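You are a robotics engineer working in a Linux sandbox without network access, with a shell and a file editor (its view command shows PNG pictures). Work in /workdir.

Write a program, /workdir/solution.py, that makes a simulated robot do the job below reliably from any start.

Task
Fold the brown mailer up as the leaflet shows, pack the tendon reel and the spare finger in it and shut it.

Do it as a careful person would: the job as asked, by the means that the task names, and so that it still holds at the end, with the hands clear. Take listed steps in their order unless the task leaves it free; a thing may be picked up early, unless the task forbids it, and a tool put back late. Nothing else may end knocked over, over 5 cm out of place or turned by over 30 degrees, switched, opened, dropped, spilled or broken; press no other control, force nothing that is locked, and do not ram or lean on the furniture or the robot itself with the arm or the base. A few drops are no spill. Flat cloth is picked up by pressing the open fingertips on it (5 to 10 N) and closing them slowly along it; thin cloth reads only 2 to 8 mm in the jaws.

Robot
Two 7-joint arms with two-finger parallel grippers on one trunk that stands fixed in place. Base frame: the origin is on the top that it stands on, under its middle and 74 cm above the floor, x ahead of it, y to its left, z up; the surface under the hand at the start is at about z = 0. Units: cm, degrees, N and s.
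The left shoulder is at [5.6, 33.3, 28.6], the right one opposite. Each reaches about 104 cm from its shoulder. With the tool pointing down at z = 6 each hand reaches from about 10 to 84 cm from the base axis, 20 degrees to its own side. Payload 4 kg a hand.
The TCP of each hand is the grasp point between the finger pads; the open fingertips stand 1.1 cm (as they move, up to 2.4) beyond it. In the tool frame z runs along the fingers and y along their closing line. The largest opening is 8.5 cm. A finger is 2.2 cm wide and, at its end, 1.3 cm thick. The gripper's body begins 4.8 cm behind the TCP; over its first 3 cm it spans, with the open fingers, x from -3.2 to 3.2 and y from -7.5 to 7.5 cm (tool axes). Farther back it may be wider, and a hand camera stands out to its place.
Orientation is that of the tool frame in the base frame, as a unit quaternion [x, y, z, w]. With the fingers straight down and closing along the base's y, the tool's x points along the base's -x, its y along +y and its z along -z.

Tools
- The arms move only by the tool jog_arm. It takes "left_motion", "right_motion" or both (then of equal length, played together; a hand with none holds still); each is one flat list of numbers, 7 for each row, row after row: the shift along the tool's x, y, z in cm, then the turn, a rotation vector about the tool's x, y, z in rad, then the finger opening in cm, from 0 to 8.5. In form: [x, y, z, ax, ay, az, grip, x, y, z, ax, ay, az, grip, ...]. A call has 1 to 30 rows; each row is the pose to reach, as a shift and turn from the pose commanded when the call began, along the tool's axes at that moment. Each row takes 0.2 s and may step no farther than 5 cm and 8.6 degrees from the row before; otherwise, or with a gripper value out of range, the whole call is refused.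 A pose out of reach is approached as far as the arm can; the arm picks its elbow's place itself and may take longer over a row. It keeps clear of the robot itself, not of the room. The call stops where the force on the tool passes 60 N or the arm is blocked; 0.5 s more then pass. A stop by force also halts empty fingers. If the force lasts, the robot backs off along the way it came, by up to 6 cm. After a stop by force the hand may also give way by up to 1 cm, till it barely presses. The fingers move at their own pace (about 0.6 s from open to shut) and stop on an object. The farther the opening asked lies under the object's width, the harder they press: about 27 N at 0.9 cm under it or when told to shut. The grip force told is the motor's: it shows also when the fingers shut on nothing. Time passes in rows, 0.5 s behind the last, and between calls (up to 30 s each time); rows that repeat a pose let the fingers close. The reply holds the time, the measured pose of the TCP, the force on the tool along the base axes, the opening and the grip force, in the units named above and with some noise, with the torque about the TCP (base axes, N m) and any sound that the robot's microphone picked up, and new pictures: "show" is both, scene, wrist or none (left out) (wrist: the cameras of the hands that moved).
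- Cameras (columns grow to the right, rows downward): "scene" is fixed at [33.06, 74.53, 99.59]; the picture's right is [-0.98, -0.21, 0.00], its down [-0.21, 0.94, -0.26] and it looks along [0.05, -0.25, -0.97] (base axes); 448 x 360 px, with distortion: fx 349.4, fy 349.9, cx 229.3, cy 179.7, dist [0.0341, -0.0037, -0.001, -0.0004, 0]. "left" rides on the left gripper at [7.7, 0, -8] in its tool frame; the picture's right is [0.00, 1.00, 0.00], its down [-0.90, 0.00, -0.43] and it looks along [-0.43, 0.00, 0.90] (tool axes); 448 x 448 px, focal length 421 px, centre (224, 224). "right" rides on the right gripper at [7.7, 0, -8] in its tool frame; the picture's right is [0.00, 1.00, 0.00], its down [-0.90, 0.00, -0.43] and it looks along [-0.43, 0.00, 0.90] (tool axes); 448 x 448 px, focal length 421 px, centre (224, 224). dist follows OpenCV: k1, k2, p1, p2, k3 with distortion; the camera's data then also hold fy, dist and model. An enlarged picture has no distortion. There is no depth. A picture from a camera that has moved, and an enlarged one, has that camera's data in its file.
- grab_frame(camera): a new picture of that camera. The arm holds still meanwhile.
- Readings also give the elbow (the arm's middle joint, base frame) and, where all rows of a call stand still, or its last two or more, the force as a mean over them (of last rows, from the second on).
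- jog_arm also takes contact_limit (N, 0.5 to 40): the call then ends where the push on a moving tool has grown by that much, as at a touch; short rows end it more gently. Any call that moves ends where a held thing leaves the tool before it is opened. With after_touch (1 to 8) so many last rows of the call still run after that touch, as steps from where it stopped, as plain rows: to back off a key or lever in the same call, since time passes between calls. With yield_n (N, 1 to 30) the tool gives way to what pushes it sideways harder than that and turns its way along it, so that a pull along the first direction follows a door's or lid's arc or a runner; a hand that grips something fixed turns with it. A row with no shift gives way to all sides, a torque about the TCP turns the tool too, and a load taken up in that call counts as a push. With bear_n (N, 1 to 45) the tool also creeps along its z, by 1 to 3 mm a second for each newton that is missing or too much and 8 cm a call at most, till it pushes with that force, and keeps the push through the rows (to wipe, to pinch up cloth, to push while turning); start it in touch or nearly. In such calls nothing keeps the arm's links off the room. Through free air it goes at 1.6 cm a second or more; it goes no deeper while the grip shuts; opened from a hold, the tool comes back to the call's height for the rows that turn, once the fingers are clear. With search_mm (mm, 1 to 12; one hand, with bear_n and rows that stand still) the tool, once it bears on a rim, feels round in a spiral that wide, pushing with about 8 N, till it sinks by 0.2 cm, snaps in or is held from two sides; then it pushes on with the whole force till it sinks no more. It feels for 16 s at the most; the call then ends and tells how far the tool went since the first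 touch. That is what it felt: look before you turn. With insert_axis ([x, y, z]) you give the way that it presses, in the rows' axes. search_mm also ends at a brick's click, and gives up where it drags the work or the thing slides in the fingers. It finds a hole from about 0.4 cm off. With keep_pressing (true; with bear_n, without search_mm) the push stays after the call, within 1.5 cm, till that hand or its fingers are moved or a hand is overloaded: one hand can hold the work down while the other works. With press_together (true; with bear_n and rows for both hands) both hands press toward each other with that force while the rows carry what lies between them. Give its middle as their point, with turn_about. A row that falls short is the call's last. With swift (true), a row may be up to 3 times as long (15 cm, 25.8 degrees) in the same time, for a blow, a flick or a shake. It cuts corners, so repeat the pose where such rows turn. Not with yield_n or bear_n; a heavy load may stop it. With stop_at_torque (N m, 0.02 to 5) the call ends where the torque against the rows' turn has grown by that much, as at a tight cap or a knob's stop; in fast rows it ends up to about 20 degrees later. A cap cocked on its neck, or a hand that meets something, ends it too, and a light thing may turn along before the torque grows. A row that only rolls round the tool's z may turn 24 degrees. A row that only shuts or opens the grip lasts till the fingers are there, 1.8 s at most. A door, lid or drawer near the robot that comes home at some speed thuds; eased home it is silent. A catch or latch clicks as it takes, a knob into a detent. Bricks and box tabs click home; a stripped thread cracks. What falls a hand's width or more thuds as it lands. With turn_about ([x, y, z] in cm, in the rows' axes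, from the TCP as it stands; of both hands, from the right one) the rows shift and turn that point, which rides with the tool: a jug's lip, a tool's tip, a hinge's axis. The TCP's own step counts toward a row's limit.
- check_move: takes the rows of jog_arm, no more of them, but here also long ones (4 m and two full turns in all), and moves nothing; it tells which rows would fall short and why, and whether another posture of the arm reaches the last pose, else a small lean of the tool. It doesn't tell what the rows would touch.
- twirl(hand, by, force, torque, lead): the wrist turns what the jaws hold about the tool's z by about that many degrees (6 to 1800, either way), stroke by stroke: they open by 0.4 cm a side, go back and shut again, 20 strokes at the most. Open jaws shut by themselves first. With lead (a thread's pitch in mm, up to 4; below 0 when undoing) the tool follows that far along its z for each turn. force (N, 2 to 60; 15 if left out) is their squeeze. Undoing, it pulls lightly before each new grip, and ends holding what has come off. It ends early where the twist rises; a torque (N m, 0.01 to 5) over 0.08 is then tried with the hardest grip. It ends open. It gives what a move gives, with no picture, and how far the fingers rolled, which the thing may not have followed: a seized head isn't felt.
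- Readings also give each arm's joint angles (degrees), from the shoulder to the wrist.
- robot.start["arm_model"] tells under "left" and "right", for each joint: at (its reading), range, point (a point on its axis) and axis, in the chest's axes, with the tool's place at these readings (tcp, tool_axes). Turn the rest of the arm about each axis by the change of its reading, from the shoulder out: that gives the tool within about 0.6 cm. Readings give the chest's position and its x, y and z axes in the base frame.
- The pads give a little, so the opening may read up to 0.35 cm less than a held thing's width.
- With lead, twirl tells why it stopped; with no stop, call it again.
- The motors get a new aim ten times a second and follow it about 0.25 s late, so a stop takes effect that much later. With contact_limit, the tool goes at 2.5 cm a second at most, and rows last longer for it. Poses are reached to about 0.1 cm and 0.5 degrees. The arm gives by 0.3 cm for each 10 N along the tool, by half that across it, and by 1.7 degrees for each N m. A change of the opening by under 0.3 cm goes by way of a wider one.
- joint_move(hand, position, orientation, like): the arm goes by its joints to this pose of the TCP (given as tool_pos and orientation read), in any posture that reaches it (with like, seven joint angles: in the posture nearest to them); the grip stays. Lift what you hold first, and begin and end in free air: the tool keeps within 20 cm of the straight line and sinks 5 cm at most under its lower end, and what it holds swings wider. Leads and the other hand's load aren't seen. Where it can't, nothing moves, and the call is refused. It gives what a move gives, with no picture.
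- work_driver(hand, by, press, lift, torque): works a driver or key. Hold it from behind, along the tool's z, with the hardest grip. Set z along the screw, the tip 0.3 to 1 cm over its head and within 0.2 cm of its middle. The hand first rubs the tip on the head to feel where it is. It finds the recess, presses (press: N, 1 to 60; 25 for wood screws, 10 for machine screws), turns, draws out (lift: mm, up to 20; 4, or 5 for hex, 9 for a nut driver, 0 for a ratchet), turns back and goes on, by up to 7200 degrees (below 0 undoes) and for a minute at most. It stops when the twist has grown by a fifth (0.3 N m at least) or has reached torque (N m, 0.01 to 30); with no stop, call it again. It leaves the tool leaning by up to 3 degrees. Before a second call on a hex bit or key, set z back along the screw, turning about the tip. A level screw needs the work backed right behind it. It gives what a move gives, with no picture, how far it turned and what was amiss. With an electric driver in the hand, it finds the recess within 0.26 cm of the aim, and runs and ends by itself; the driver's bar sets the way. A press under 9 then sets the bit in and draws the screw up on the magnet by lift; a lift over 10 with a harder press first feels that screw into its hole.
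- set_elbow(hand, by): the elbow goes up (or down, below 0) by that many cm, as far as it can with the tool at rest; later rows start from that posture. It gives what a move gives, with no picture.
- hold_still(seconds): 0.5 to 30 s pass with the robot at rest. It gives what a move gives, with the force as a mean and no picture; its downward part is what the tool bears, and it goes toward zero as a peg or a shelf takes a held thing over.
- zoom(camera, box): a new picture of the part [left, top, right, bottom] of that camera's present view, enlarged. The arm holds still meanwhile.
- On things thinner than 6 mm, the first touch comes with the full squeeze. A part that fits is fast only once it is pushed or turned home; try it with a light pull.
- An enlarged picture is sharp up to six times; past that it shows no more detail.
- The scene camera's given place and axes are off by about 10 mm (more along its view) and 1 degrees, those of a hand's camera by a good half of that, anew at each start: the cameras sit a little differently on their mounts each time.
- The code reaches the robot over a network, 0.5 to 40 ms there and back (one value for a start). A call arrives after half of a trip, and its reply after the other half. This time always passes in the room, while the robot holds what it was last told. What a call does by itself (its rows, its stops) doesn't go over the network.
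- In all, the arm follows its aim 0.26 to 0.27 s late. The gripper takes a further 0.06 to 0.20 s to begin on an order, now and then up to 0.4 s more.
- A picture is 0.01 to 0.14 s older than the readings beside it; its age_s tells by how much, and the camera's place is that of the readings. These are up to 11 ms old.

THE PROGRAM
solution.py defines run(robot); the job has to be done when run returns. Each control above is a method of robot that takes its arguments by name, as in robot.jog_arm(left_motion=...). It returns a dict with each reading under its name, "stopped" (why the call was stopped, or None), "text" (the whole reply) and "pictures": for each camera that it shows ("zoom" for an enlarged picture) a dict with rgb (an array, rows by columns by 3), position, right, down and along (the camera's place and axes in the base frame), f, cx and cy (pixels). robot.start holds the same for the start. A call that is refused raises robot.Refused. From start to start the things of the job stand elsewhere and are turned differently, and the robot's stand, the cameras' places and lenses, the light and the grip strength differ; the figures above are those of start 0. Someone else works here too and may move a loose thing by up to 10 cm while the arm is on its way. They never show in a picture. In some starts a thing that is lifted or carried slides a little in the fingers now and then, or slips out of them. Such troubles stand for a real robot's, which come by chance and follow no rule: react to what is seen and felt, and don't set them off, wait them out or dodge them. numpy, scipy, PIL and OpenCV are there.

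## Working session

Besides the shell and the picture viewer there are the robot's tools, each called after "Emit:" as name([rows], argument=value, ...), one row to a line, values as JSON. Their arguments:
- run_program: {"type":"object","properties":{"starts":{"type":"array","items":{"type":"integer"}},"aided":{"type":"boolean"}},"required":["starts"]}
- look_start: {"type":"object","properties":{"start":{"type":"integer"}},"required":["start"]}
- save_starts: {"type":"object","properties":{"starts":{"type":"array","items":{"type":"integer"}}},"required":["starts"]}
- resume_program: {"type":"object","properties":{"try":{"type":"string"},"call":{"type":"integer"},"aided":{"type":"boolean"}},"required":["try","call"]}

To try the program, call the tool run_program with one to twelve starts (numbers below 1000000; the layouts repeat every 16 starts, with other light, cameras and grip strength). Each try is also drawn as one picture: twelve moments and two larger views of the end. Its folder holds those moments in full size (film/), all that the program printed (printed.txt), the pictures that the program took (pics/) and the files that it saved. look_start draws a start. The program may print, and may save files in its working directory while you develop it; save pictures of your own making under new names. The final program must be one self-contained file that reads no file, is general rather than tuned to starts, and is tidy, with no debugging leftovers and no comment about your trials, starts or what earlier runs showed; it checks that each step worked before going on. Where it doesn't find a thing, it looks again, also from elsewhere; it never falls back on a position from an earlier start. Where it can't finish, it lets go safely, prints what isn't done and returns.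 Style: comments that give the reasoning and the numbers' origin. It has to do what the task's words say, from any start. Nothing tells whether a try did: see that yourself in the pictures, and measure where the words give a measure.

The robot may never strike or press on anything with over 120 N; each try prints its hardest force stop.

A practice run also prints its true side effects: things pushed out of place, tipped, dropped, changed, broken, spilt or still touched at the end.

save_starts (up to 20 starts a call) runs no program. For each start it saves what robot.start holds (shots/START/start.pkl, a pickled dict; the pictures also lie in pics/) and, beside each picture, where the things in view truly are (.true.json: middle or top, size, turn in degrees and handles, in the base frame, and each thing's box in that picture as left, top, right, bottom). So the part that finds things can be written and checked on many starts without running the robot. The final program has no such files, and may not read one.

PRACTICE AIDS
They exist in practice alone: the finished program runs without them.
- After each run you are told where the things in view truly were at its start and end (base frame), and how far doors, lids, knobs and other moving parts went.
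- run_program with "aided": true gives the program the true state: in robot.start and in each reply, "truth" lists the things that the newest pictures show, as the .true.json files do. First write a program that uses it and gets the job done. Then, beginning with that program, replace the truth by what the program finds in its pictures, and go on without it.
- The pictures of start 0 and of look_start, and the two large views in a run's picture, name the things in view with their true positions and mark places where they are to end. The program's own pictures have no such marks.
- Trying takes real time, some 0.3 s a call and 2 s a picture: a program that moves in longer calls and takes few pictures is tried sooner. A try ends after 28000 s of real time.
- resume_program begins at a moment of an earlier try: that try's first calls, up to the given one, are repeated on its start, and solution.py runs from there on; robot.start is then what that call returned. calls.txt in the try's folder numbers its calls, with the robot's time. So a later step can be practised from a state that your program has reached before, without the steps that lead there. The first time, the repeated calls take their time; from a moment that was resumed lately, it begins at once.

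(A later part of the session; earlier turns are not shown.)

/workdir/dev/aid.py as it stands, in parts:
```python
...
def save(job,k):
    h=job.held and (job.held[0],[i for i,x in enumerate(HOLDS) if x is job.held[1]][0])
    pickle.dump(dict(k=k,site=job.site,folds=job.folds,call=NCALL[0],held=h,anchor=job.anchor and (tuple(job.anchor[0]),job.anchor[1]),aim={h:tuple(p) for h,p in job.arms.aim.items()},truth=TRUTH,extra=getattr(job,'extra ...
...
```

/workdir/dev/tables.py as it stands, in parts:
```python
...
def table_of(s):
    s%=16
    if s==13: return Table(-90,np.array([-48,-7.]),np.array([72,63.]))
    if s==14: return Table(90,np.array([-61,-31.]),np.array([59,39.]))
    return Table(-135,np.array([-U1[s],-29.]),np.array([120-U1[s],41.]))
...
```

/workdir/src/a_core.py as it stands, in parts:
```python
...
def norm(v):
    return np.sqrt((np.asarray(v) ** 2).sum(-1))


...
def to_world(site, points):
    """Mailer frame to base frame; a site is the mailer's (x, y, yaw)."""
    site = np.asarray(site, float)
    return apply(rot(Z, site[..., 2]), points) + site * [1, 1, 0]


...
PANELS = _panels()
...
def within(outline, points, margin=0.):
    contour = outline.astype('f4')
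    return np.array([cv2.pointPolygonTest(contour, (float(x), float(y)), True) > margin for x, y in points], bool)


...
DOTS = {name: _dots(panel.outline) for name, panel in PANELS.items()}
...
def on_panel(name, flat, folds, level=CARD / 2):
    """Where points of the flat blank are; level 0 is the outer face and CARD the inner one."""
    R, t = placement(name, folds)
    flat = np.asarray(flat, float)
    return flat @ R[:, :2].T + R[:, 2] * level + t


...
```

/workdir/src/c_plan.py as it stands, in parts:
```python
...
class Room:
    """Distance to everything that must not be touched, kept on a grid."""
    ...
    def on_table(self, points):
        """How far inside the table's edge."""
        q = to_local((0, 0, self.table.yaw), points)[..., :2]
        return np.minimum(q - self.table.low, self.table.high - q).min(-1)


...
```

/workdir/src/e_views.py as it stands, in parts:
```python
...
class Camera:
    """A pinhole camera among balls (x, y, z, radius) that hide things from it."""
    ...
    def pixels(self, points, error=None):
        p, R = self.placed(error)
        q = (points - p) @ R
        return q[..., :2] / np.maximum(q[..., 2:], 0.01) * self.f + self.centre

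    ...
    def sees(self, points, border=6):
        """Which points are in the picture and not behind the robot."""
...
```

Emit:
run_program(starts=[8,9,10,11,12,13,15], aided=true)

```text
start 8: the program ran to its end; ended at 54 s after 41 calls; force stops 0; side effects: none; picture: runs/064_start8/film.png
truly, at the start (base frame, cm): brown mailer middle [21.5, 45.5, 0.1], turned -120.0 degrees; tendon reel middle [47.4, 50.9, 0.9], turned -120.0 degrees; brown mailer inside top [21.9, 45.3, 0.3], turned -120.0 degrees; spare finger middle [42.9, 65.3, 1.0], turned 176.0 degrees; leaflet middle [51.0, 6.7, 13.3], turned -138.0 degrees; brown mailer left front ear middle [19.9, 58.8, 0.1], turned to -0.0 degrees (shut 90.0, open 0.0); brown mailer left inner wall middle [30.6, 61.4, 0.1], turned to -0.0 degrees (shut 90.0, open 0.0); brown mailer left wall top middle [29.0, 58.6, 0.1], turned to -0.0 degrees (shut 90.0, open 0.0); brown mailer left outer wall middle [27.4, 55.7, 0.1], turned to -0.0 degrees (shut 90.0, open 0.0); brown mailer right lid wing middle [30.6, 28.8, 0.1], turned to 0.0 degrees (shut 90.0, open 0.0); brown mailer front wall middle [14.5, 49.6, 0.1], turned to 0.0 degrees (shut 90.0, open 0.0); brown mailer left back ear middle [33.8, 50.8, 0.1], turned to 0.0 degrees (shut 90.0, open 0.0); brown mailer tuck flap middle [42.2, 33.6, 0.1], turned to -0.0 degrees (shut 90.0, open 0.0); brown mailer right back ear middle [23.1, 32.3, 0.1], turned to 0.0 degrees (shut 90.0, open 0.0); brown mailer lid middle [35.5, 37.5, 0.1], turned to -0.0 degrees (shut 90.0, open 0.0); lid middle [65.1, 72.1, 27.4], turned -135.0 degrees
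truly, at the end (base frame, cm): brown mailer middle [21.5, 45.5, 0.1], turned -120.0 degrees; tendon reel middle [47.4, 50.9, 0.9], turned -120.0 degrees; brown mailer inside top [21.9, 45.3, 0.3], turned -120.0 degrees; spare finger middle [42.9, 65.3, 1.0], turned 176.0 degrees; brown mailer left inner wall middle [30.6, 61.4, 0.1], turned to -0.0 degrees (shut 90.0, open 0.0); silica gel jar middle [65.1, 72.1, 21.9], turned -135.0 degrees; brown mailer left wall top middle [29.0, 58.6, 0.1], turned to -0.0 degrees (shut 90.0, open 0.0); brown mailer left back ear middle [33.8, 50.8, 0.1], turned to 0.0 degrees (shut 90.0, open 0.0); lid middle [65.1, 72.1, 27.4], turned -135.0 degrees; brown mailer left outer wall middle [27.4, 55.7, 0.1], turned to -0.0 degrees (shut 90.0, open 0.0); brown mailer left lid wing middle [40.5, 46.1, 0.1], turned to 0.0 degrees (shut 90.0, open 0.0); brown mailer left front ear middle [19.9, 58.8, 0.1], turned to -0.0 degrees (shut 90.0, open 0.0); desiccant pot middle [72.1, 82.0, 17.8], turned -135.0 degrees; brown mailer back wall middle [28.6, 41.5, 0.1], turned to -0.0 degrees (shut 90.0, open 0.0); brown mailer lid middle [35.5, 37.5, 0.1], turned to -0.0 degrees (shut 90.0, open 0.0); brown mailer front wall middle [14.5, 49.6, 0.1], turned to 0.0 degrees (shut 90.0, open 0.0)
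truly, parts that move: brown mailer left front ear turns from 90 (shut) to 0 (open) degrees: -0 at the start, -0 to -0 on the way, -0 at the end; brown mailer left inner wall turns from 90 (shut) to 0 (open) degrees: -0 at the start, -0 to -0 on the way, -0 at the end; brown mailer left wall top turns from 90 (shut) to 0 (open) degrees: -0 at the start, -0 to -0 on the way, -0 at the end; brown mailer left outer wall turns from 90 (shut) to 0 (open) degrees: -0 at the start, -0 to -0 on the way, -0 at the end; brown mailer right lid wing turns from 90 (shut) to 0 (open) degrees: 0 at the start, 0 to 0 on the way, 0 at the end; brown mailer front wall turns from 90 (shut) to 0 (open) degrees: 0 at the start, 0 to 0 on the way, 0 at the end; brown mailer left back ear turns from 90 (shut) to 0 (open) degrees: 0 at the start, 0 to 0 on the way, 0 at the end; brown mailer tuck flap turns from 90 (shut) to 0 (open) degrees: -0 at the start, -0 to -0 on the way, -0 at the end
left [ 68.03  37.93  44.     0.     0.   111.97] True
right [ 63.71  44.    44.     0.     0.   116.29] True
None None None None None None None None None None None None t 32.3 38.18654990196228
tendon reel 80.0 [  47.4   50.9 -120. ]
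spare finger 100.0 [ 42.9  65.3 176. ]
t 54.1 60.880289793014526

start 9: the program ran to its end; ended at 51 s after 40 calls; force stops 0; side effects: none; picture: runs/064_start9/film.png
truly, at the start (base frame, cm): brown mailer middle [26.4, 39.6, 0.1], turned -158.0 degrees; tendon reel middle [55.7, 57.7, 0.9], turned -153.0 degrees; brown mailer inside top [26.6, 39.2, 0.3], turned -158.0 degrees; spare finger middle [52.3, 42.0, 1.0], turned 34.0 degrees; leaflet middle [59.7, 15.3, 13.3], turned -138.0 degrees; brown mailer tuck flap middle [35.5, 17.5, 0.1], turned to -0.0 degrees (shut 90.0, open 0.0); brown mailer left wall top middle [40.4, 45.3, 0.1], turned to -0.0 degrees (shut 90.0, open 0.0); brown mailer left outer wall middle [37.3, 44.0, 0.1], turned to -0.0 degrees (shut 90.0, open 0.0); brown mailer left front ear middle [33.3, 51.0, 0.1], turned to -0.0 degrees (shut 90.0, open 0.0); brown mailer left inner wall middle [43.4, 46.5, 0.1], turned to -0.0 degrees (shut 90.0, open 0.0); brown mailer left back ear middle [39.3, 36.2, 0.1], turned to 0.0 degrees (shut 90.0, open 0.0); brown mailer front wall middle [23.4, 47.1, 0.1], turned to 0.0 degrees (shut 90.0, open 0.0); brown mailer lid middle [32.6, 24.6, 0.1], turned to -0.0 degrees (shut 90.0, open 0.0); brown mailer back wall middle [29.5, 32.0, 0.1], turned to -0.0 degrees (shut 90.0, open 0.0); brown mailer left lid wing middle [41.8, 28.3, 0.1], turned to 0.0 degrees (shut 90.0, open 0.0); lid middle [68.6, 75.7, 27.4], turned -135.0 degrees
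truly, at the end (base frame, cm): brown mailer middle [26.4, 39.6, 0.1], turned -158.0 degrees; tendon reel middle [55.7, 57.7, 0.9], turned -153.0 degrees; brown mailer inside top [26.6, 39.2, 0.3], turned -158.0 degrees; spare finger middle [52.3, 42.0, 1.0], turned 34.0 degrees; brown mailer left inner wall middle [43.4, 46.5, 0.1], turned to -0.0 degrees (shut 90.0, open 0.0); brown mailer left wall top middle [40.4, 45.3, 0.1], turned to -0.0 degrees (shut 90.0, open 0.0); brown mailer left back ear middle [39.3, 36.2, 0.1], turned to 0.0 degrees (shut 90.0, open 0.0); brown mailer left outer wall middle [37.3, 44.0, 0.1], turned to -0.0 degrees (shut 90.0, open 0.0); brown mailer left lid wing middle [41.8, 28.3, 0.1], turned to 0.0 degrees (shut 90.0, open 0.0); brown mailer left front ear middle [33.3, 51.0, 0.1], turned to -0.0 degrees (shut 90.0, open 0.0); leaflet middle [59.7, 15.3, 13.3], turned -138.0 degrees; brown mailer back wall middle [29.5, 32.0, 0.1], turned to -0.0 degrees (shut 90.0, open 0.0); brown mailer lid middle [32.6, 24.6, 0.1], turned to -0.0 degrees (shut 90.0, open 0.0); brown mailer front wall middle [23.4, 47.1, 0.1], turned to 0.0 degrees (shut 90.0, open 0.0); brown mailer tuck flap middle [35.5, 17.5, 0.1], turned to -0.0 degrees (shut 90.0, open 0.0); silica gel jar middle [68.6, 75.7, 21.9], turned -135.0 degrees
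truly, parts that move: brown mailer tuck flap turns from 90 (shut) to 0 (open) degrees: -0 at the start, -0 to -0 on the way, -0 at the end; brown mailer left wall top turns from 90 (shut) to 0 (open) degrees: -0 at the start, -0 to -0 on the way, -0 at the end; brown mailer left outer wall turns from 90 (shut) to 0 (open) degrees: -0 at the start, -0 to -0 on the way, -0 at the end; brown mailer left front ear turns from 90 (shut) to 0 (open) degrees: -0 at the start, -0 to -0 on the way, -0 at the end; brown mailer left inner wall turns from 90 (shut) to 0 (open) degrees: -0 at the start, -0 to -0 on the way, -0 at the end; brown mailer left back ear turns from 90 (shut) to 0 (open) degrees: 0 at the start, 0 to 0 on the way, 0 at the end; brown mailer front wall turns from 90 (shut) to 0 (open) degrees: 0 at the start, 0 to 0 on the way, 0 at the end; brown mailer lid turns from 90 (shut) to 0 (open) degrees: -0 at the start, -0 to -0 on the way, -0 at the end
left [ 12.72  28.68  44.     0.     0.   167.28] True
right [ 61.4  44.   44.    0.    0.  118.6] True
None None None None None None None None None None None None t 32.1 38.1727237701416
tendon reel 80.0 [  55.7   57.7 -153. ]
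spare finger 59.99999999999999 [52.3 42.  34. ]
t 50.6 58.39370775222778

start 10: the program ran to its end; ended at 54 s after 41 calls; force stops 0; side effects: none; picture: runs/064_start10/film.png
truly, at the start (base frame, cm): brown mailer middle [27.9, 39.6, 0.1], turned -151.0 degrees; tendon reel middle [53.4, 45.9, 0.9], turned -89.0 degrees; brown mailer inside top [28.1, 39.3, 0.3], turned -151.0 degrees; spare finger middle [43.7, 64.9, 1.0], turned -131.0 degrees; brown mailer tuck flap middle [39.4, 18.7, 0.1], turned to -0.0 degrees (shut 90.0, open 0.0); leaflet middle [58.6, 16.8, 13.3], turned -135.0 degrees; brown mailer right lid wing middle [27.0, 20.6, 0.1], turned to 0.0 degrees (shut 90.0, open 0.0); brown mailer lid middle [35.7, 25.5, 0.1], turned to -0.0 degrees (shut 90.0, open 0.0); brown mailer left lid wing middle [44.4, 30.2, 0.1], turned to 0.0 degrees (shut 90.0, open 0.0); brown mailer right back ear middle [22.4, 27.5, 0.1], turned to 0.0 degrees (shut 90.0, open 0.0); brown mailer back wall middle [31.8, 32.5, 0.1], turned to -0.0 degrees (shut 90.0, open 0.0); brown mailer left front ear middle [33.3, 51.8, 0.1], turned to -0.0 degrees (shut 90.0, open 0.0); brown mailer left back ear middle [41.1, 37.8, 0.1], turned to 0.0 degrees (shut 90.0, open 0.0); brown mailer front wall middle [23.9, 46.7, 0.1], turned to 0.0 degrees (shut 90.0, open 0.0)
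truly, at the end (base frame, cm): brown mailer middle [27.9, 39.6, 0.1], turned -151.0 degrees; tendon reel middle [53.4, 45.9, 0.9], turned -89.0 degrees; brown mailer inside top [28.1, 39.3, 0.3], turned -151.0 degrees; spare finger middle [43.7, 64.9, 1.0], turned -131.0 degrees; brown mailer left front ear middle [33.3, 51.8, 0.1], turned to -0.0 degrees (shut 90.0, open 0.0); brown mailer left inner wall middle [43.9, 48.5, 0.1], turned to -0.0 degrees (shut 90.0, open 0.0); brown mailer left wall top middle [41.0, 46.9, 0.1], turned to -0.0 degrees (shut 90.0, open 0.0); silica gel jar middle [68.6, 75.7, 21.9], turned -135.0 degrees; brown mailer left outer wall middle [38.1, 45.3, 0.1], turned to -0.0 degrees (shut 90.0, open 0.0); lid middle [68.6, 75.7, 27.4], turned -135.0 degrees; brown mailer front wall middle [23.9, 46.7, 0.1], turned to 0.0 degrees (shut 90.0, open 0.0); brown mailer left back ear middle [41.1, 37.8, 0.1], turned to 0.0 degrees (shut 90.0, open 0.0); desiccant pot middle [75.7, 85.6, 17.8], turned -135.0 degrees; brown mailer back wall middle [31.8, 32.5, 0.1], turned to -0.0 degrees (shut 90.0, open 0.0); brown mailer left lid wing middle [44.4, 30.2, 0.1], turned to 0.0 degrees (shut 90.0, open 0.0); brown mailer right front ear middle [14.7, 41.4, 0.1], turned to -0.0 degrees (shut 90.0, open 0.0)
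truly, parts that move: brown mailer tuck flap turns from 90 (shut) to 0 (open) degrees: -0 at the start, -0 to -0 on the way, -0 at the end; brown mailer right lid wing turns from 90 (shut) to 0 (open) degrees: 0 at the start, 0 to 0 on the way, 0 at the end; brown mailer lid turns from 90 (shut) to 0 (open) degrees: -0 at the start, -0 to -0 on the way, -0 at the end; brown mailer left lid wing turns from 90 (shut) to 0 (open) degrees: 0 at the start, 0 to 0 on the way, 0 at the end; brown mailer right back ear turns from 90 (shut) to 0 (open) degrees: 0 at the start, 0 to 0 on the way, 0 at the end; brown mailer back wall turns from 90 (shut) to 0 (open) degrees: -0 at the start, -0 to -0 on the way, -0 at the end; brown mailer left front ear turns from 90 (shut) to 0 (open) degrees: -0 at the start, -0 to -0 on the way, -0 at the end; brown mailer left back ear turns from 90 (shut) to 0 (open) degrees: 0 at the start, 0 to 0 on the way, 0 at the end
left [ 67.95  37.95  44.     0.     0.   112.05] True
right [ 60.32  44.    44.     0.     0.   119.68] True
None None None None None None None None None None None None t 32.3 37.566436529159546
tendon reel 80.0 [ 53.4  45.9 -89. ]
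spare finger 100.0 [  43.7   64.9 -131. ]
t 54.1 59.05001711845398

start 11: the program ran to its end; ended at 49 s after 39 calls; force stops 0; side effects: none; picture: runs/064_start11/film.png
truly, at the start (base frame, cm): brown mailer middle [24.4, 33.0, 0.1], turned -64.0 degrees; tendon reel middle [29.9, 56.1, 0.9], turned 11.0 degrees; brown mailer inside top [24.7, 33.2, 0.3], turned -64.0 degrees; spare finger middle [46.9, 53.6, 1.0], turned -49.0 degrees; leaflet middle [47.5, 7.9, 13.3], turned -124.0 degrees; silica gel jar middle [61.5, 68.6, 21.9], turned -135.0 degrees; brown mailer right inner wall middle [32.5, 16.7, 0.1], turned to -0.0 degrees (shut 90.0, open 0.0); brown mailer right wall top middle [31.1, 19.5, 0.1], turned to -0.0 degrees (shut 90.0, open 0.0); brown mailer left lid wing middle [34.5, 49.2, 0.1], turned to 0.0 degrees (shut 90.0, open 0.0); brown mailer right outer wall middle [29.6, 22.5, 0.1], turned to -0.0 degrees (shut 90.0, open 0.0); brown mailer tuck flap middle [45.7, 43.6, 0.1], turned to -0.0 degrees (shut 90.0, open 0.0); brown mailer right front ear middle [22.0, 19.9, 0.1], turned to -0.0 degrees (shut 90.0, open 0.0); brown mailer left back ear middle [26.8, 46.1, 0.1], turned to 0.0 degrees (shut 90.0, open 0.0); brown mailer lid middle [38.9, 40.2, 0.1], turned to -0.0 degrees (shut 90.0, open 0.0); brown mailer right back ear middle [36.3, 27.0, 0.1], turned to 0.0 degrees (shut 90.0, open 0.0); brown mailer back wall middle [31.7, 36.7, 0.1], turned to -0.0 degrees (shut 90.0, open 0.0)
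truly, at the end (base frame, cm): brown mailer middle [24.4, 33.0, 0.1], turned -64.0 degrees; tendon reel middle [29.9, 56.1, 0.9], turned 11.0 degrees; brown mailer inside top [24.7, 33.2, 0.3], turned -64.0 degrees; spare finger middle [46.9, 53.6, 1.0], turned -49.0 degrees; brown mailer tuck flap middle [45.7, 43.6, 0.1], turned to -0.0 degrees (shut 90.0, open 0.0); brown mailer left lid wing middle [34.5, 49.2, 0.1], turned to 0.0 degrees (shut 90.0, open 0.0); brown mailer lid middle [38.9, 40.2, 0.1], turned to -0.0 degrees (shut 90.0, open 0.0); brown mailer left back ear middle [26.8, 46.1, 0.1], turned to 0.0 degrees (shut 90.0, open 0.0); brown mailer right lid wing middle [43.3, 31.3, 0.1], turned to 0.0 degrees (shut 90.0, open 0.0); brown mailer back wall middle [31.7, 36.7, 0.1], turned to -0.0 degrees (shut 90.0, open 0.0); brown mailer right back ear middle [36.3, 27.0, 0.1], turned to 0.0 degrees (shut 90.0, open 0.0); brown mailer left outer wall middle [19.2, 43.6, 0.1], turned to -0.0 degrees (shut 90.0, open 0.0); brown mailer left wall top middle [17.7, 46.5, 0.1], turned to -0.0 degrees (shut 90.0, open 0.0); brown mailer left inner wall middle [16.3, 49.4, 0.1], turned to -0.0 degrees (shut 90.0, open 0.0); leaflet middle [47.5, 7.9, 13.3], turned -124.0 degrees; brown mailer right outer wall middle [29.6, 22.5, 0.1], turned to -0.0 degrees (shut 90.0, open 0.0)
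truly, parts that move: brown mailer right inner wall turns from 90 (shut) to 0 (open) degrees: -0 at the start, -0 to -0 on the way, -0 at the end; brown mailer right wall top turns from 90 (shut) to 0 (open) degrees: -0 at the start, -0 to -0 on the way, -0 at the end; brown mailer left lid wing turns from 90 (shut) to 0 (open) degrees: 0 at the start, 0 to 0 on the way, 0 at the end; brown mailer right outer wall turns from 90 (shut) to 0 (open) degrees: -0 at the start, -0 to -0 on the way, -0 at the end; brown mailer tuck flap turns from 90 (shut) to 0 (open) degrees: -0 at the start, -0 to -0 on the way, -0 at the end; brown mailer right front ear turns from 90 (shut) to 0 (open) degrees: -0 at the start, -0 to -0 on the way, -0 at the end; brown mailer left back ear turns from 90 (shut) to 0 (open) degrees: 0 at the start, 0 to 0 on the way, 0 at the end; brown mailer lid turns from 90 (shut) to 0 (open) degrees: -0 at the start, -0 to -0 on the way, -0 at the end
left [ 27.71  33.69  44.     0.     0.   152.29] True
right [ 60.18  44.    44.     0.     0.   119.82] True
None None None None None None None None None None None None t 31.4 37.339362144470215
tendon reel 119.99999999999999 [29.9 56.1 11. ]
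spare finger 59.99999999999999 [ 46.9  53.6 -49. ]
t 49.4 55.555492639541626

start 12: the program ran to its end; ended at 53 s after 40 calls; force stops 0; side effects: none; picture: runs/064_start12/film.png
truly, at the start (base frame, cm): brown mailer middle [17.5, 20.1, 0.1], turned -76.0 degrees; tendon reel middle [40.1, 41.9, 0.9], turned -162.0 degrees; brown mailer inside top [17.9, 20.2, 0.3], turned -76.0 degrees; spare finger middle [27.2, 47.2, 1.0], turned -86.0 degrees; lid middle [54.4, 61.5, 27.4], turned -135.0 degrees; silica gel jar middle [54.4, 61.5, 21.9], turned -135.0 degrees; leaflet middle [47.7, 7.7, 13.3], turned -130.0 degrees; brown mailer right lid wing middle [35.7, 14.5, 0.1], turned to 0.0 degrees (shut 90.0, open 0.0); brown mailer right back ear middle [27.9, 11.8, 0.1], turned to 0.0 degrees (shut 90.0, open 0.0); brown mailer right inner wall middle [22.1, 2.4, 0.1], turned to -0.0 degrees (shut 90.0, open 0.0); brown mailer right wall top middle [21.3, 5.5, 0.1], turned to -0.0 degrees (shut 90.0, open 0.0); brown mailer right outer wall middle [20.5, 8.7, 0.1], turned to -0.0 degrees (shut 90.0, open 0.0); brown mailer left lid wing middle [30.8, 33.8, 0.1], turned to 0.0 degrees (shut 90.0, open 0.0); brown mailer tuck flap middle [40.6, 26.0, 0.1], turned to -0.0 degrees (shut 90.0, open 0.0); brown mailer lid middle [33.2, 24.1, 0.1], turned to -0.0 degrees (shut 90.0, open 0.0); brown mailer back wall middle [25.4, 22.1, 0.1], turned to -0.0 degrees (shut 90.0, open 0.0)
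truly, at the end (base frame, cm): brown mailer middle [17.5, 20.1, 0.1], turned -76.0 degrees; tendon reel middle [40.1, 41.9, 0.9], turned -162.0 degrees; brown mailer inside top [17.9, 20.2, 0.3], turned -76.0 degrees; spare finger middle [27.2, 47.2, 1.0], turned -86.0 degrees; brown mailer left lid wing middle [30.8, 33.8, 0.1], turned to 0.0 degrees (shut 90.0, open 0.0); brown mailer left back ear middle [22.6, 32.4, 0.1], turned to 0.0 degrees (shut 90.0, open 0.0); brown mailer left inner wall middle [13.0, 37.8, 0.1], turned to -0.0 degrees (shut 90.0, open 0.0); brown mailer left wall top middle [13.8, 34.7, 0.1], turned to -0.0 degrees (shut 90.0, open 0.0); brown mailer left outer wall middle [14.6, 31.5, 0.1], turned to -0.0 degrees (shut 90.0, open 0.0); brown mailer lid middle [33.2, 24.1, 0.1], turned to -0.0 degrees (shut 90.0, open 0.0); brown mailer tuck flap middle [40.6, 26.0, 0.1], turned to -0.0 degrees (shut 90.0, open 0.0); brown mailer back wall middle [25.4, 22.1, 0.1], turned to -0.0 degrees (shut 90.0, open 0.0); lid middle [54.4, 61.5, 27.4], turned -135.0 degrees; brown mailer left front ear middle [7.1, 28.4, 0.1], turned to -0.0 degrees (shut 90.0, open 0.0); brown mailer right inner wall middle [22.1, 2.4, 0.1], turned to -0.0 degrees (shut 90.0, open 0.0); brown mailer right wall top middle [21.3, 5.5, 0.1], turned to -0.0 degrees (shut 90.0, open 0.0)
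truly, parts that move: brown mailer right lid wing turns from 90 (shut) to 0 (open) degrees: 0 at the start, 0 to 0 on the way, 0 at the end; brown mailer right back ear turns from 90 (shut) to 0 (open) degrees: 0 at the start, 0 to 0 on the way, 0 at the end; brown mailer right inner wall turns from 90 (shut) to 0 (open) degrees: -0 at the start, -0 to -0 on the way, -0 at the end; brown mailer right wall top turns from 90 (shut) to 0 (open) degrees: -0 at the start, -0 to -0 on the way, -0 at the end; brown mailer right outer wall turns from 90 (shut) to 0 (open) degrees: -0 at the start, -0 to -0 on the way, -0 at the end; brown mailer left lid wing turns from 90 (shut) to 0 (open) degrees: 0 at the start, 0 to 0 on the way, 0 at the end; brown mailer tuck flap turns from 90 (shut) to 0 (open) degrees: -0 at the start, -0 to -0 on the way, -0 at the end; brown mailer lid turns from 90 (shut) to 0 (open) degrees: -0 at the start, -0 to -0 on the way, -0 at the end
left [ 17.9   38.45  44.     0.     0.   162.1 ] True
right [ 58.98  44.    44.     0.     0.   121.02] True
None None None None None None None None None None None None t 32.3 38.75035810470581
tendon reel 80.0 [  40.1   41.9 -162. ]
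spare finger 100.0 [ 27.2  47.2 -86. ]
t 52.8 60.30344033241272

start 13: the program ran to its end; ended at 58 s after 42 calls; force stops 0; side effects: none; picture: runs/064_start13/film.png
truly, at the start (base frame, cm): brown mailer middle [12.5, 10.9, 0.1], turned -80.0 degrees; tendon reel middle [18.9, 32.5, 0.9], turned -85.0 degrees; brown mailer inside top [12.8, 11.0, 0.3], turned -80.0 degrees; spare finger middle [33.0, 35.0, 1.0], turned -45.0 degrees; leaflet middle [49.2, 5.1, 13.3], turned -93.0 degrees; brown mailer right lid wing middle [30.1, 3.8, 0.1], turned to 0.0 degrees (shut 90.0, open 0.0); brown mailer tuck flap middle [36.0, 14.9, 0.1], turned to -0.0 degrees (shut 90.0, open 0.0); brown mailer lid middle [28.4, 13.6, 0.1], turned to -0.0 degrees (shut 90.0, open 0.0); brown mailer right back ear middle [22.1, 1.7, 0.1], turned to 0.0 degrees (shut 90.0, open 0.0); lid middle [15.0, 62.0, 27.4], turned -90.0 degrees; brown mailer back wall middle [20.5, 12.3, 0.1], turned to -0.0 degrees (shut 90.0, open 0.0); silica gel jar middle [15.0, 62.0, 21.9], turned -90.0 degrees; brown mailer left lid wing middle [26.8, 23.4, 0.1], turned to 0.0 degrees (shut 90.0, open 0.0); brown mailer right outer wall middle [14.4, -0.7, 0.1], turned to -0.0 degrees (shut 90.0, open 0.0); brown mailer right wall top middle [15.0, -3.9, 0.1], turned to -0.0 degrees (shut 90.0, open 0.0); brown mailer right inner wall middle [15.5, -7.1, 0.1], turned to -0.0 degrees (shut 90.0, open 0.0)
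truly, at the end (base frame, cm): brown mailer middle [12.5, 10.9, 0.1], turned -80.0 degrees; tendon reel middle [18.9, 32.5, 0.9], turned -85.0 degrees; brown mailer inside top [12.8, 11.0, 0.3], turned -80.0 degrees; spare finger middle [33.0, 35.0, 1.0], turned -45.0 degrees; brown mailer left lid wing middle [26.8, 23.4, 0.1], turned to 0.0 degrees (shut 90.0, open 0.0); brown mailer left back ear middle [18.6, 22.8, 0.1], turned to 0.0 degrees (shut 90.0, open 0.0); brown mailer tuck flap middle [36.0, 14.9, 0.1], turned to -0.0 degrees (shut 90.0, open 0.0); brown mailer lid middle [28.4, 13.6, 0.1], turned to -0.0 degrees (shut 90.0, open 0.0); brown mailer left inner wall middle [9.4, 29.0, 0.1], turned to -0.0 degrees (shut 90.0, open 0.0); brown mailer left wall top middle [10.0, 25.8, 0.1], turned to -0.0 degrees (shut 90.0, open 0.0); leaflet middle [49.2, 5.1, 13.3], turned -93.0 degrees; brown mailer left outer wall middle [10.5, 22.5, 0.1], turned to -0.0 degrees (shut 90.0, open 0.0); brown mailer back wall middle [20.5, 12.3, 0.1], turned to -0.0 degrees (shut 90.0, open 0.0); brown mailer right lid wing middle [30.1, 3.8, 0.1], turned to 0.0 degrees (shut 90.0, open 0.0); brown mailer left front ear middle [2.8, 20.1, 0.1], turned to -0.0 degrees (shut 90.0, open 0.0); brown mailer right back ear middle [22.1, 1.7, 0.1], turned to 0.0 degrees (shut 90.0, open 0.0)
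truly, parts that move: brown mailer right lid wing turns from 90 (shut) to 0 (open) degrees: 0 at the start, 0 to 0 on the way, 0 at the end; brown mailer tuck flap turns from 90 (shut) to 0 (open) degrees: -0 at the start, -0 to -0 on the way, -0 at the end; brown mailer lid turns from 90 (shut) to 0 (open) degrees: -0 at the start, -0 to -0 on the way, -0 at the end; brown mailer right back ear turns from 90 (shut) to 0 (open) degrees: 0 at the start, 0 to 0 on the way, 0 at the end; brown mailer back wall turns from 90 (shut) to 0 (open) degrees: -0 at the start, -0 to -0 on the way, -0 at the end; brown mailer left lid wing turns from 90 (shut) to 0 (open) degrees: 0 at the start, 0 to 0 on the way, 0 at the end; brown mailer right outer wall turns from 90 (shut) to 0 (open) degrees: -0 at the start, -0 to -0 on the way, -0 at the end; brown mailer right wall top turns from 90 (shut) to 0 (open) degrees: -0 at the start, -0 to -0 on the way, -0 at the end
left [ 19.84  33.98  44.     0.     0.   160.04] True
right [ 60.88  44.    44.     0.     0.   119.12] True
None None None None None None None None None None None None t 31.5 38.26827096939087
tendon reel 100.0 [ 18.9  32.5 -85. ]
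spare finger 119.99999999999999 [ 33.  35. -45.]
t 57.5 63.31982922554016

start 15: the program ran to its end; ended at 50 s after 39 calls; force stops 0; side effects: none; picture: runs/064_start15/film.png
truly, at the start (base frame, cm): brown mailer middle [28.1, 41.9, 0.1], turned -109.0 degrees; tendon reel middle [53.7, 51.0, 0.9], turned 12.0 degrees; brown mailer inside top [28.5, 41.7, 0.3], turned -109.0 degrees; spare finger middle [45.7, 66.3, 1.0], turned 177.0 degrees; brown mailer left back ear middle [39.0, 49.4, 0.1], turned to 0.0 degrees (shut 90.0, open 0.0); brown mailer left lid wing middle [46.6, 46.1, 0.1], turned to 0.0 degrees (shut 90.0, open 0.0); brown mailer left inner wall middle [33.9, 59.2, 0.1], turned to -0.0 degrees (shut 90.0, open 0.0); brown mailer left wall top middle [32.9, 56.1, 0.1], turned to -0.0 degrees (shut 90.0, open 0.0); brown mailer right lid wing middle [40.3, 27.3, 0.1], turned to 0.0 degrees (shut 90.0, open 0.0); brown mailer left outer wall middle [31.8, 53.0, 0.1], turned to -0.0 degrees (shut 90.0, open 0.0); leaflet middle [61.9, 21.8, 13.3], turned -141.0 degrees; brown mailer right back ear middle [32.2, 29.2, 0.1], turned to 0.0 degrees (shut 90.0, open 0.0); brown mailer right inner wall middle [22.2, 24.5, 0.1], turned to -0.0 degrees (shut 90.0, open 0.0); brown mailer back wall middle [35.8, 39.3, 0.1], turned to -0.0 degrees (shut 90.0, open 0.0); brown mailer lid middle [43.4, 36.7, 0.1], turned to -0.0 degrees (shut 90.0, open 0.0); brown mailer right wall top middle [23.3, 27.6, 0.1], turned to -0.0 degrees (shut 90.0, open 0.0)
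truly, at the end (base frame, cm): brown mailer middle [28.1, 41.9, 0.1], turned -109.0 degrees; tendon reel middle [53.7, 51.0, 0.9], turned 12.0 degrees; brown mailer inside top [28.5, 41.7, 0.3], turned -109.0 degrees; spare finger middle [45.7, 66.3, 1.0], turned 177.0 degrees; brown mailer left inner wall middle [33.9, 59.2, 0.1], turned to -0.0 degrees (shut 90.0, open 0.0); brown mailer left wall top middle [32.9, 56.1, 0.1], turned to -0.0 degrees (shut 90.0, open 0.0); brown mailer left back ear middle [39.0, 49.4, 0.1], turned to 0.0 degrees (shut 90.0, open 0.0); brown mailer left outer wall middle [31.8, 53.0, 0.1], turned to -0.0 degrees (shut 90.0, open 0.0); brown mailer left lid wing middle [46.6, 46.1, 0.1], turned to 0.0 degrees (shut 90.0, open 0.0); brown mailer left front ear middle [23.9, 54.5, 0.1], turned to -0.0 degrees (shut 90.0, open 0.0); silica gel jar middle [75.7, 82.7, 21.9], turned -135.0 degrees; lid middle [75.7, 82.7, 27.4], turned -135.0 degrees; brown mailer back wall middle [35.8, 39.3, 0.1], turned to -0.0 degrees (shut 90.0, open 0.0); brown mailer lid middle [43.4, 36.7, 0.1], turned to -0.0 degrees (shut 90.0, open 0.0); brown mailer tuck flap middle [50.7, 34.3, 0.1], turned to -0.0 degrees (shut 90.0, open 0.0); brown mailer front wall middle [20.4, 44.5, 0.1], turned to 0.0 degrees (shut 90.0, open 0.0)
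truly, parts that move: brown mailer left back ear turns from 90 (shut) to 0 (open) degrees: 0 at the start, 0 to 0 on the way, 0 at the end; brown mailer left lid wing turns from 90 (shut) to 0 (open) degrees: 0 at the start, 0 to 0 on the way, 0 at the end; brown mailer left inner wall turns from 90 (shut) to 0 (open) degrees: -0 at the start, -0 to -0 on the way, -0 at the end; brown mailer left wall top turns from 90 (shut) to 0 (open) degrees: -0 at the start, -0 to -0 on the way, -0 at the end; brown mailer right lid wing turns from 90 (shut) to 0 (open) degrees: 0 at the start, 0 to 0 on the way, 0 at the end; brown mailer left outer wall turns from 90 (shut) to 0 (open) degrees: -0 at the start, -0 to -0 on the way, -0 at the end; brown mailer right back ear turns from 90 (shut) to 0 (open) degrees: 0 at the start, 0 to 0 on the way, 0 at the end; brown mailer right inner wall turns from 90 (shut) to 0 (open) degrees: -0 at the start, -0 to -0 on the way, -0 at the end
left [ 20.64  35.21  44.     0.     0.   159.36] True
right [ 62.59  44.    44.     0.     0.   117.41] True
None None None None None None None None None None None None t 32.5 36.57434558868408
tendon reel 100.0 [53.7 51.  12. ]
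spare finger 80.0 [ 45.7  66.3 177. ]
t 50.1 54.80868721008301
```

```bash
cd /workdir; ls -la runs/063_start0 | head -20
```

```text
total 13596
drwxr-xr-x  4 agent agent     4096 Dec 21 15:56 .
drwxr-xr-x 79 agent agent     4096 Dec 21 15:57 ..
-rw-r--r--  1 agent agent      778 Jan  1  1970 calls.txt
drwxr-xr-x  2 agent agent     4096 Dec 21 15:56 film
-rw-r--r--  1 agent agent  1294948 Jan  1  1970 film.png
drwxr-xr-x  2 agent agent     4096 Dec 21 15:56 pics
-rw-r--r--  1 agent agent      295 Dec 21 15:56 printed.txt
-rw-r--r--  1 agent agent    91522 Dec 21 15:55 solution.py
-rw-r--r--  1 agent agent 12504538 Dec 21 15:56 views.pkl
```

```bash
cd /workdir && cat > dev/vlib.py <<'E'
import glob,pickle,time,sys
from PIL import Image
import numpy as np
np.set_printoptions(precision=2,suppress=True,linewidth=200)
for f in sorted(glob.glob('/workdir/src/[a-f]_*.py')): exec(compile(open(f).read(),f,'exec'))
exec(open('/workdir/dev/tables.py').read())
def views(s):
    return pickle.load(open(sorted(glob.glob(f'/workdir/runs/06[2-4]_start{s}/views.pkl'))[-1],'rb'))
def tsite(v,n):
    t=v[-1]['truth'].get(n); return None if t is None else np.array([*t['centre'][:2],t['yaw']],float)
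def sheet(name,ims,cols):
    h=max(i.shape[0] for i in ims); w=max(i.shape[1] for i in ims); rows=-(-len(ims)//cols)
    o=np.zeros((rows*h,cols*w,3),'u1')
    for k,i in enumerate(ims):
        i=np.clip(i,0,255).astype('u1'); i=np.dstack([i]*3) if i.ndim==2 else i
        o[k//cols*h:k//cols*h+i.shape[0],k%cols*w:k%cols*w+i.shape[1]]=i
    Image.fromarray(o).save(f'/workdir/v/{name}.png')
E
cat > /tmp/a.py <<'E'
exec(open('/workdir/dev/vlib.py').read())
v=views(2); print([(x['tag'],x['cam']) for x in v]); print({k:(x if k!='rgb' else x.shape) for k,x in v[0]['pic'].items()}); print(v[-1]['truth']['leaflet'],v[-1]['truth']['spare finger'])
sheet('a',[cv2.resize(x['pic']['rgb'],None,fx=.6,fy=.6,interpolation=cv2.INTER_AREA) for x in v],7)
for s in range(16): print(s,tsite(views(s),'leaflet'))
E
python /tmp/a.py
```

```text
[('start', 'scene'), ('start', 'left'), ('start', 'right'), ('up', 'scene'), ('ring', 'left'), ('ring', 'left'), ('ring', 'left'), ('ring', 'left'), ('ring', 'left'), ('ring', 'left'), ('ring', 'right'), ('ring', 'right'), ('ring', 'right'), ('ring', 'right'), ('ring', 'right'), ('ring', 'right'), ('blank', 'left'), ('blank', 'left'), ('blank', 'left'), ('tendon reel', 'left'), ('spare finger', 'left')]
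{'position': array([44.98, 97.91, 88.22]), 'right': array([-0.98,  0.22,  0.  ]), 'down': array([ 0.19,  0.83, -0.53]), 'along': array([-0.12, -0.52, -0.85]), 'f': 483.7, 'cx': 229.3, 'cy': 179.7, 'fy': 484.3, 'dist': array([ 0.03, -0.  , -0.  , -0.  ,  0.  ]), 'model': 'radial', 'age_s': 0.039, 'rgb': (360, 448, 3)}
{'name': 'leaflet', 'centre': [57.6, 15.3, 13.3], 'size': [42.0, 19.3, 26.5], 'yaw': -138.0, 'tilt': 0, 'foot_top_z': [0.0, 26.5], 'at': None} {'name': 'spare finger', 'centre': [38.3, 64.7, 1.0], 'size': [11.5, 1.8, 1.9], 'yaw': -44.0, 'tilt': 0, 'foot_top_z': [0.0, 1.9], 'at': None}
0 [  61.1   22.2 -132. ]
1 [  57.    15.4 -140. ]
2 [  57.6   15.3 -138. ]
3 [  56.8   19.4 -128. ]
4 [  68.4   30.8 -134. ]
5 [  45.4    5.  -139. ]
6 [  53.2   13.4 -126. ]
7 [  58.    20.4 -123. ]
8 [  51.     6.7 -138. ]
9 [  59.7   15.3 -138. ]
10 [  58.6   16.8 -135. ]
11 [  47.5    7.9 -124. ]
12 [  47.7    7.7 -130. ]
13 [ 49.2   5.1 -93. ]
14 [-22.7 -26.1  95. ]
15 [  61.9   21.8 -141. ]
```

View /workdir/v/a.png

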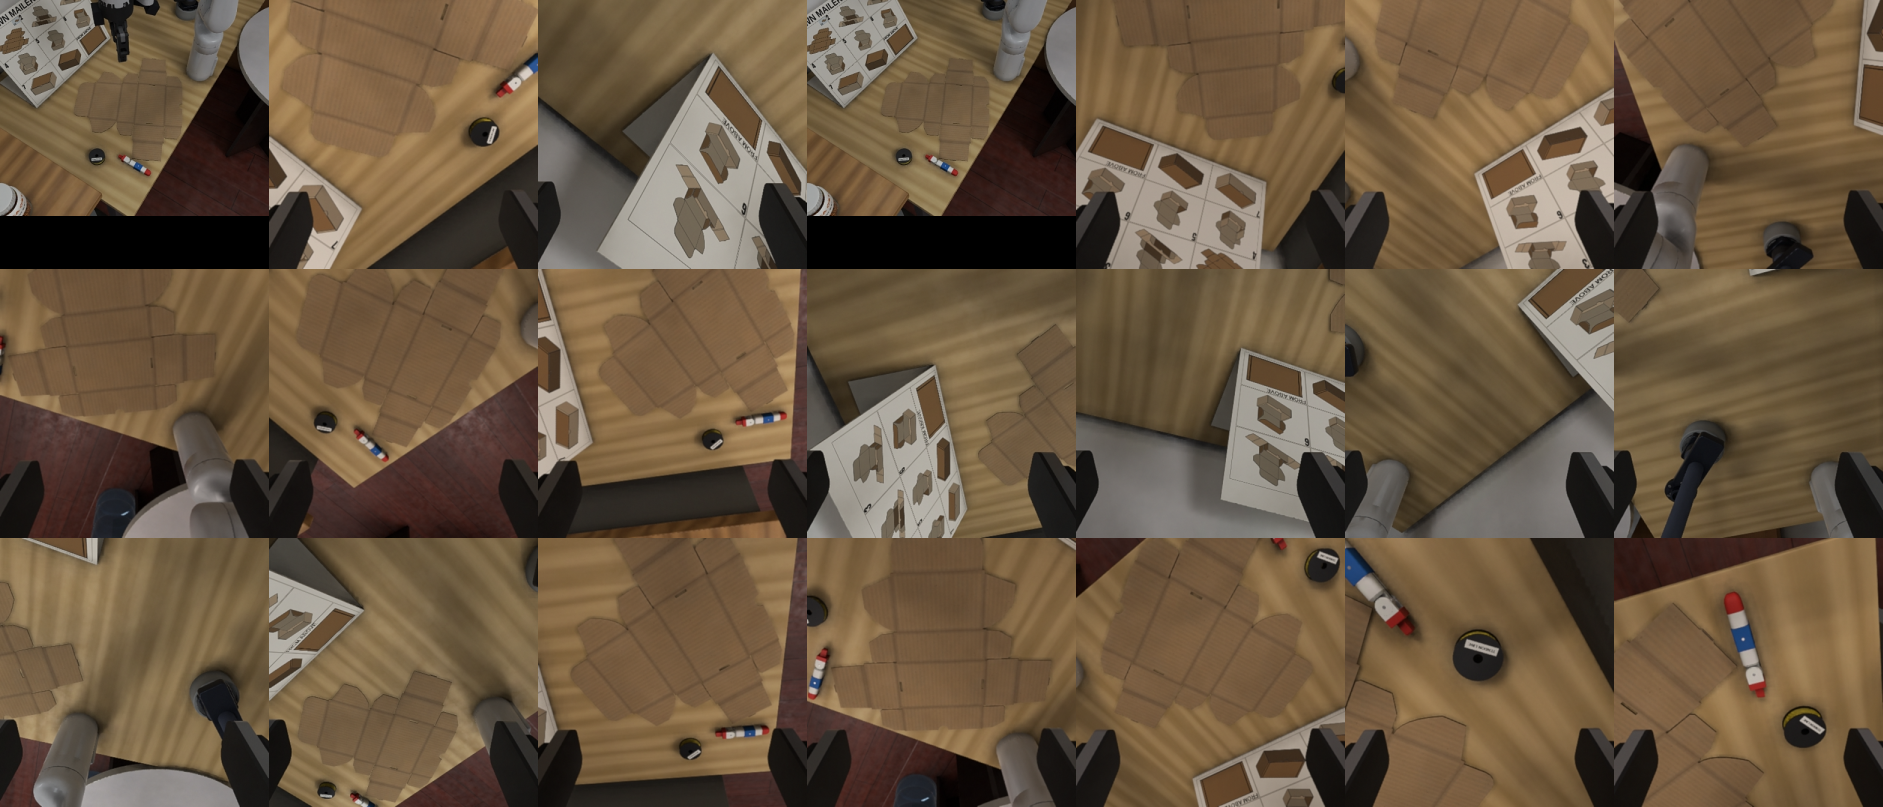

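```bash
cd /workdir && cat > /tmp/a.py <<'E'
exec(open('/workdir/dev/vlib.py').read())
def cam(x):
    p=x['pic']; c=Camera(p['position'],np.transpose([p['right'],p['down'],p['along']]),x['balls'],p['f'],(p['cx'],p['cy']),p['rgb'].shape[1::-1]); c.rgb=p['rgb']; return c
def chroma(rgb):
    l=np.log(cv2.GaussianBlur(rgb.astype('f4'),(0,0),1.5)+4); return np.dstack([l[...,0]-l[...,1],l[...,1]-l[...,2],l[...,1]])
ims=[]
for s in range(16):
    v=views(s); site=tsite(v,'brown mailer'); out=f'{s:2d}'
    card=to_world(site,np.concatenate([on_panel(n,DOTS[n][within(PANELS[n].outline,DOTS[n],1.)].reshape(-1,2),{}) for n in PANELS]))
    room=Room.__new__(Room); room.table=table_of(s)
    g=np.stack(np.meshgrid(np.arange(-60,90,2.),np.arange(-80,90,2.),[0]),-1).reshape(-1,3)
    g=g[(room.on_table(g)>5)&(norm(g-to_world(site,[0,6,0]))>27)&(norm(g-tsite(v,'leaflet')*[1,1,0])>28)]
    for h in('left','right','scene'):
        A=[[],[]]
        for x in v:
            if x['cam']==h and x['tag'] in('ring','up'):
                c=cam(x); ch=chroma(c.rgb)
                for k,P in enumerate((g,card)):
                    px=c.pixels(P[c.sees(P)]).round().astype(int); A[k].append(ch[px[:,1],px[:,0]])
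        A=[np.concatenate(a) for a in A]; m=[np.median(a,0) for a in A]; sd=[1.48*np.median(abs(a-mm),0) for a,mm in zip(A,m)]
        out+=f' | {h[0]} T{m[0][:2]} sd{(sd[0][:2]*100).round()} d{((m[1]-m[0])*100).round()} sd{(sd[1][:2]*100).round()}'
    print(out)
    G=np.stack(np.meshgrid(np.arange(100,-60,-.5),np.arange(100,-90,-.5),[0],indexing='ij'),-1)[:,:,0]
    S=np.zeros((*G.shape[:2],3)); W=np.zeros(G.shape[:2])
    for x in v:
        if x['tag']=='ring':
            c=cam(x); ok=c.sees(G.reshape(-1,3)).reshape(W.shape); px=c.pixels(G).astype('f4')
            w=ok/norm(G-c.p)**4; S+=cv2.remap(c.rgb,px[...,0],px[...,1],cv2.INTER_LINEAR)*w[...,None]; W+=w
    ims.append(S/(W[...,None]+1e-20)*1.3)
sheet('a',ims,4)
E
python /tmp/a.py 2>&1 | grep -v Warn
```

```text
 0 | l T[0.18 0.34] sd[1. 5.] d[ 2. -4. -5.] sd[0. 1.] | r T[0.14 0.32] sd[2. 3.] d[ 1. -5.  6.] sd[1. 1.] | s T[0.18 0.37] sd[2. 2.] d[ 1. -6.  5.] sd[1. 1.]
 1 | l T[0.19 0.43] sd[2. 3.] d[ 3. -5. -4.] sd[1. 1.] | r T[0.25 0.46] sd[1. 3.] d[ 2. -6.  3.] sd[1. 1.] | s T[0.26 0.48] sd[1. 2.] d[ 2. -7.  5.] sd[1. 1.]
 2 | l T[0.23 0.41] sd[1. 2.] d[ 2. -6. -2.] sd[1. 1.] | r T[0.18 0.37] sd[1. 2.] d[ 2. -5.  7.] sd[1. 1.] | s T[0.18 0.38] sd[1. 2.] d[ 2. -7. -3.] sd[1. 1.]
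 3 | l T[0.23 0.38] sd[1. 3.] d[ 3. -6. -2.] sd[1. 1.] | r T[0.18 0.38] sd[1. 2.] d[ 3. -5.  6.] sd[1. 1.] | s T[0.15 0.35] sd[1. 2.] d[ 2. -7.  7.] sd[1. 1.]
 4 | l T[0.16 0.38] sd[1. 4.] d[  3.  -5. -20.] sd[1. 1.] | r T[0.15 0.36] sd[1. 3.] d[ 2. -6. -2.] sd[1. 1.] | s T[0.13 0.37] sd[1. 2.] d[ 2. -7. -5.] sd[1. 1.]
 5 | l T[0.18 0.36] sd[1. 3.] d[ 3. -4. -6.] sd[1. 1.] | r T[0.19 0.39] sd[1. 3.] d[ 2. -6. -3.] sd[1. 1.] | s T[0.15 0.36] sd[1. 2.] d[  2.  -6. -18.] sd[1. 1.]
 6 | l T[0.21 0.42] sd[1. 2.] d[ 2. -7.  0.] sd[1. 1.] | r T[0.21 0.44] sd[1. 3.] d[ 2. -6.  7.] sd[1. 1.] | s T[0.19 0.4 ] sd[1. 2.] d[ 2. -6.  5.] sd[0. 1.]
 7 | l T[0.15 0.33] sd[2. 4.] d[ 4. -4. -4.] sd[2. 1.] | r T[0.18 0.33] sd[2. 3.] d[ 2. -5.  5.] sd[1. 1.] | s T[0.16 0.32] sd[2. 2.] d[ 1. -6.  6.] sd[1. 1.]
 8 | l T[0.15 0.34] sd[1. 5.] d[ 2. -5. -1.] sd[0. 1.] | r T[0.21 0.38] sd[1. 3.] d[ 2. -6. 14.] sd[1. 1.] | s T[0.19 0.4 ] sd[2. 3.] d[ 1. -7.  9.] sd[1. 1.]
 9 | l T[0.24 0.42] sd[1. 3.] d[  3.  -5. -13.] sd[1. 1.] | r T[0.24 0.42] sd[1. 2.] d[ 3. -6. -2.] sd[1. 1.] | s T[0.22 0.42] sd[1. 3.] d[ 3. -6. -3.] sd[1. 1.]
10 | l T[0.12 0.3 ] sd[1. 5.] d[  3.  -2. -13.] sd[1. 1.] | r T[0.15 0.33] sd[1. 3.] d[ 2. -5. 10.] sd[1. 1.] | s T[0.19 0.38] sd[1. 3.] d[ 1. -7. 11.] sd[1. 1.]
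11 | l T[0.19 0.43] sd[2. 3.] d[ 2. -6. -2.] sd[1. 1.] | r T[0.23 0.44] sd[1. 2.] d[ 2. -6.  4.] sd[0. 1.] | s T[0.21 0.45] sd[2. 2.] d[ 1. -7.  3.] sd[1. 1.]
12 | l T[0.14 0.36] sd[3. 3.] d[  4.  -6. -12.] sd[1. 1.] | r T[0.25 0.41] sd[1. 2.] d[ 2. -6. -3.] sd[1. 1.] | s T[0.14 0.34] sd[1. 3.] d[ 2. -7.  3.] sd[1. 1.]
13 | l T[0.17 0.38] sd[2. 4.] d[ 3. -3.  1.] sd[1. 1.] | r T[0.17 0.42] sd[1. 3.] d[ 2. -6.  7.] sd[1. 1.] | s T[0.17 0.41] sd[2. 2.] d[ 3. -5. -2.] sd[1. 1.]
14 | l T[0.23 0.44] sd[2. 3.] d[ 2. -7. -2.] sd[1. 1.] | r T[0.17 0.39] sd[2. 3.] d[ 3. -4. -4.] sd[1. 1.] | s T[0.19 0.41] sd[1. 2.] d[ 3. -5. -7.] sd[1. 1.]
15 | l T[0.21 0.43] sd[1. 3.] d[ 3. -6. -4.] sd[1. 1.] | r T[0.18 0.39] sd[1. 2.] d[ 3. -5. -6.] sd[1. 1.] | s T[0.18 0.39] sd[3. 3.] d[  4.  -5. -21.] sd[1. 1.]
```

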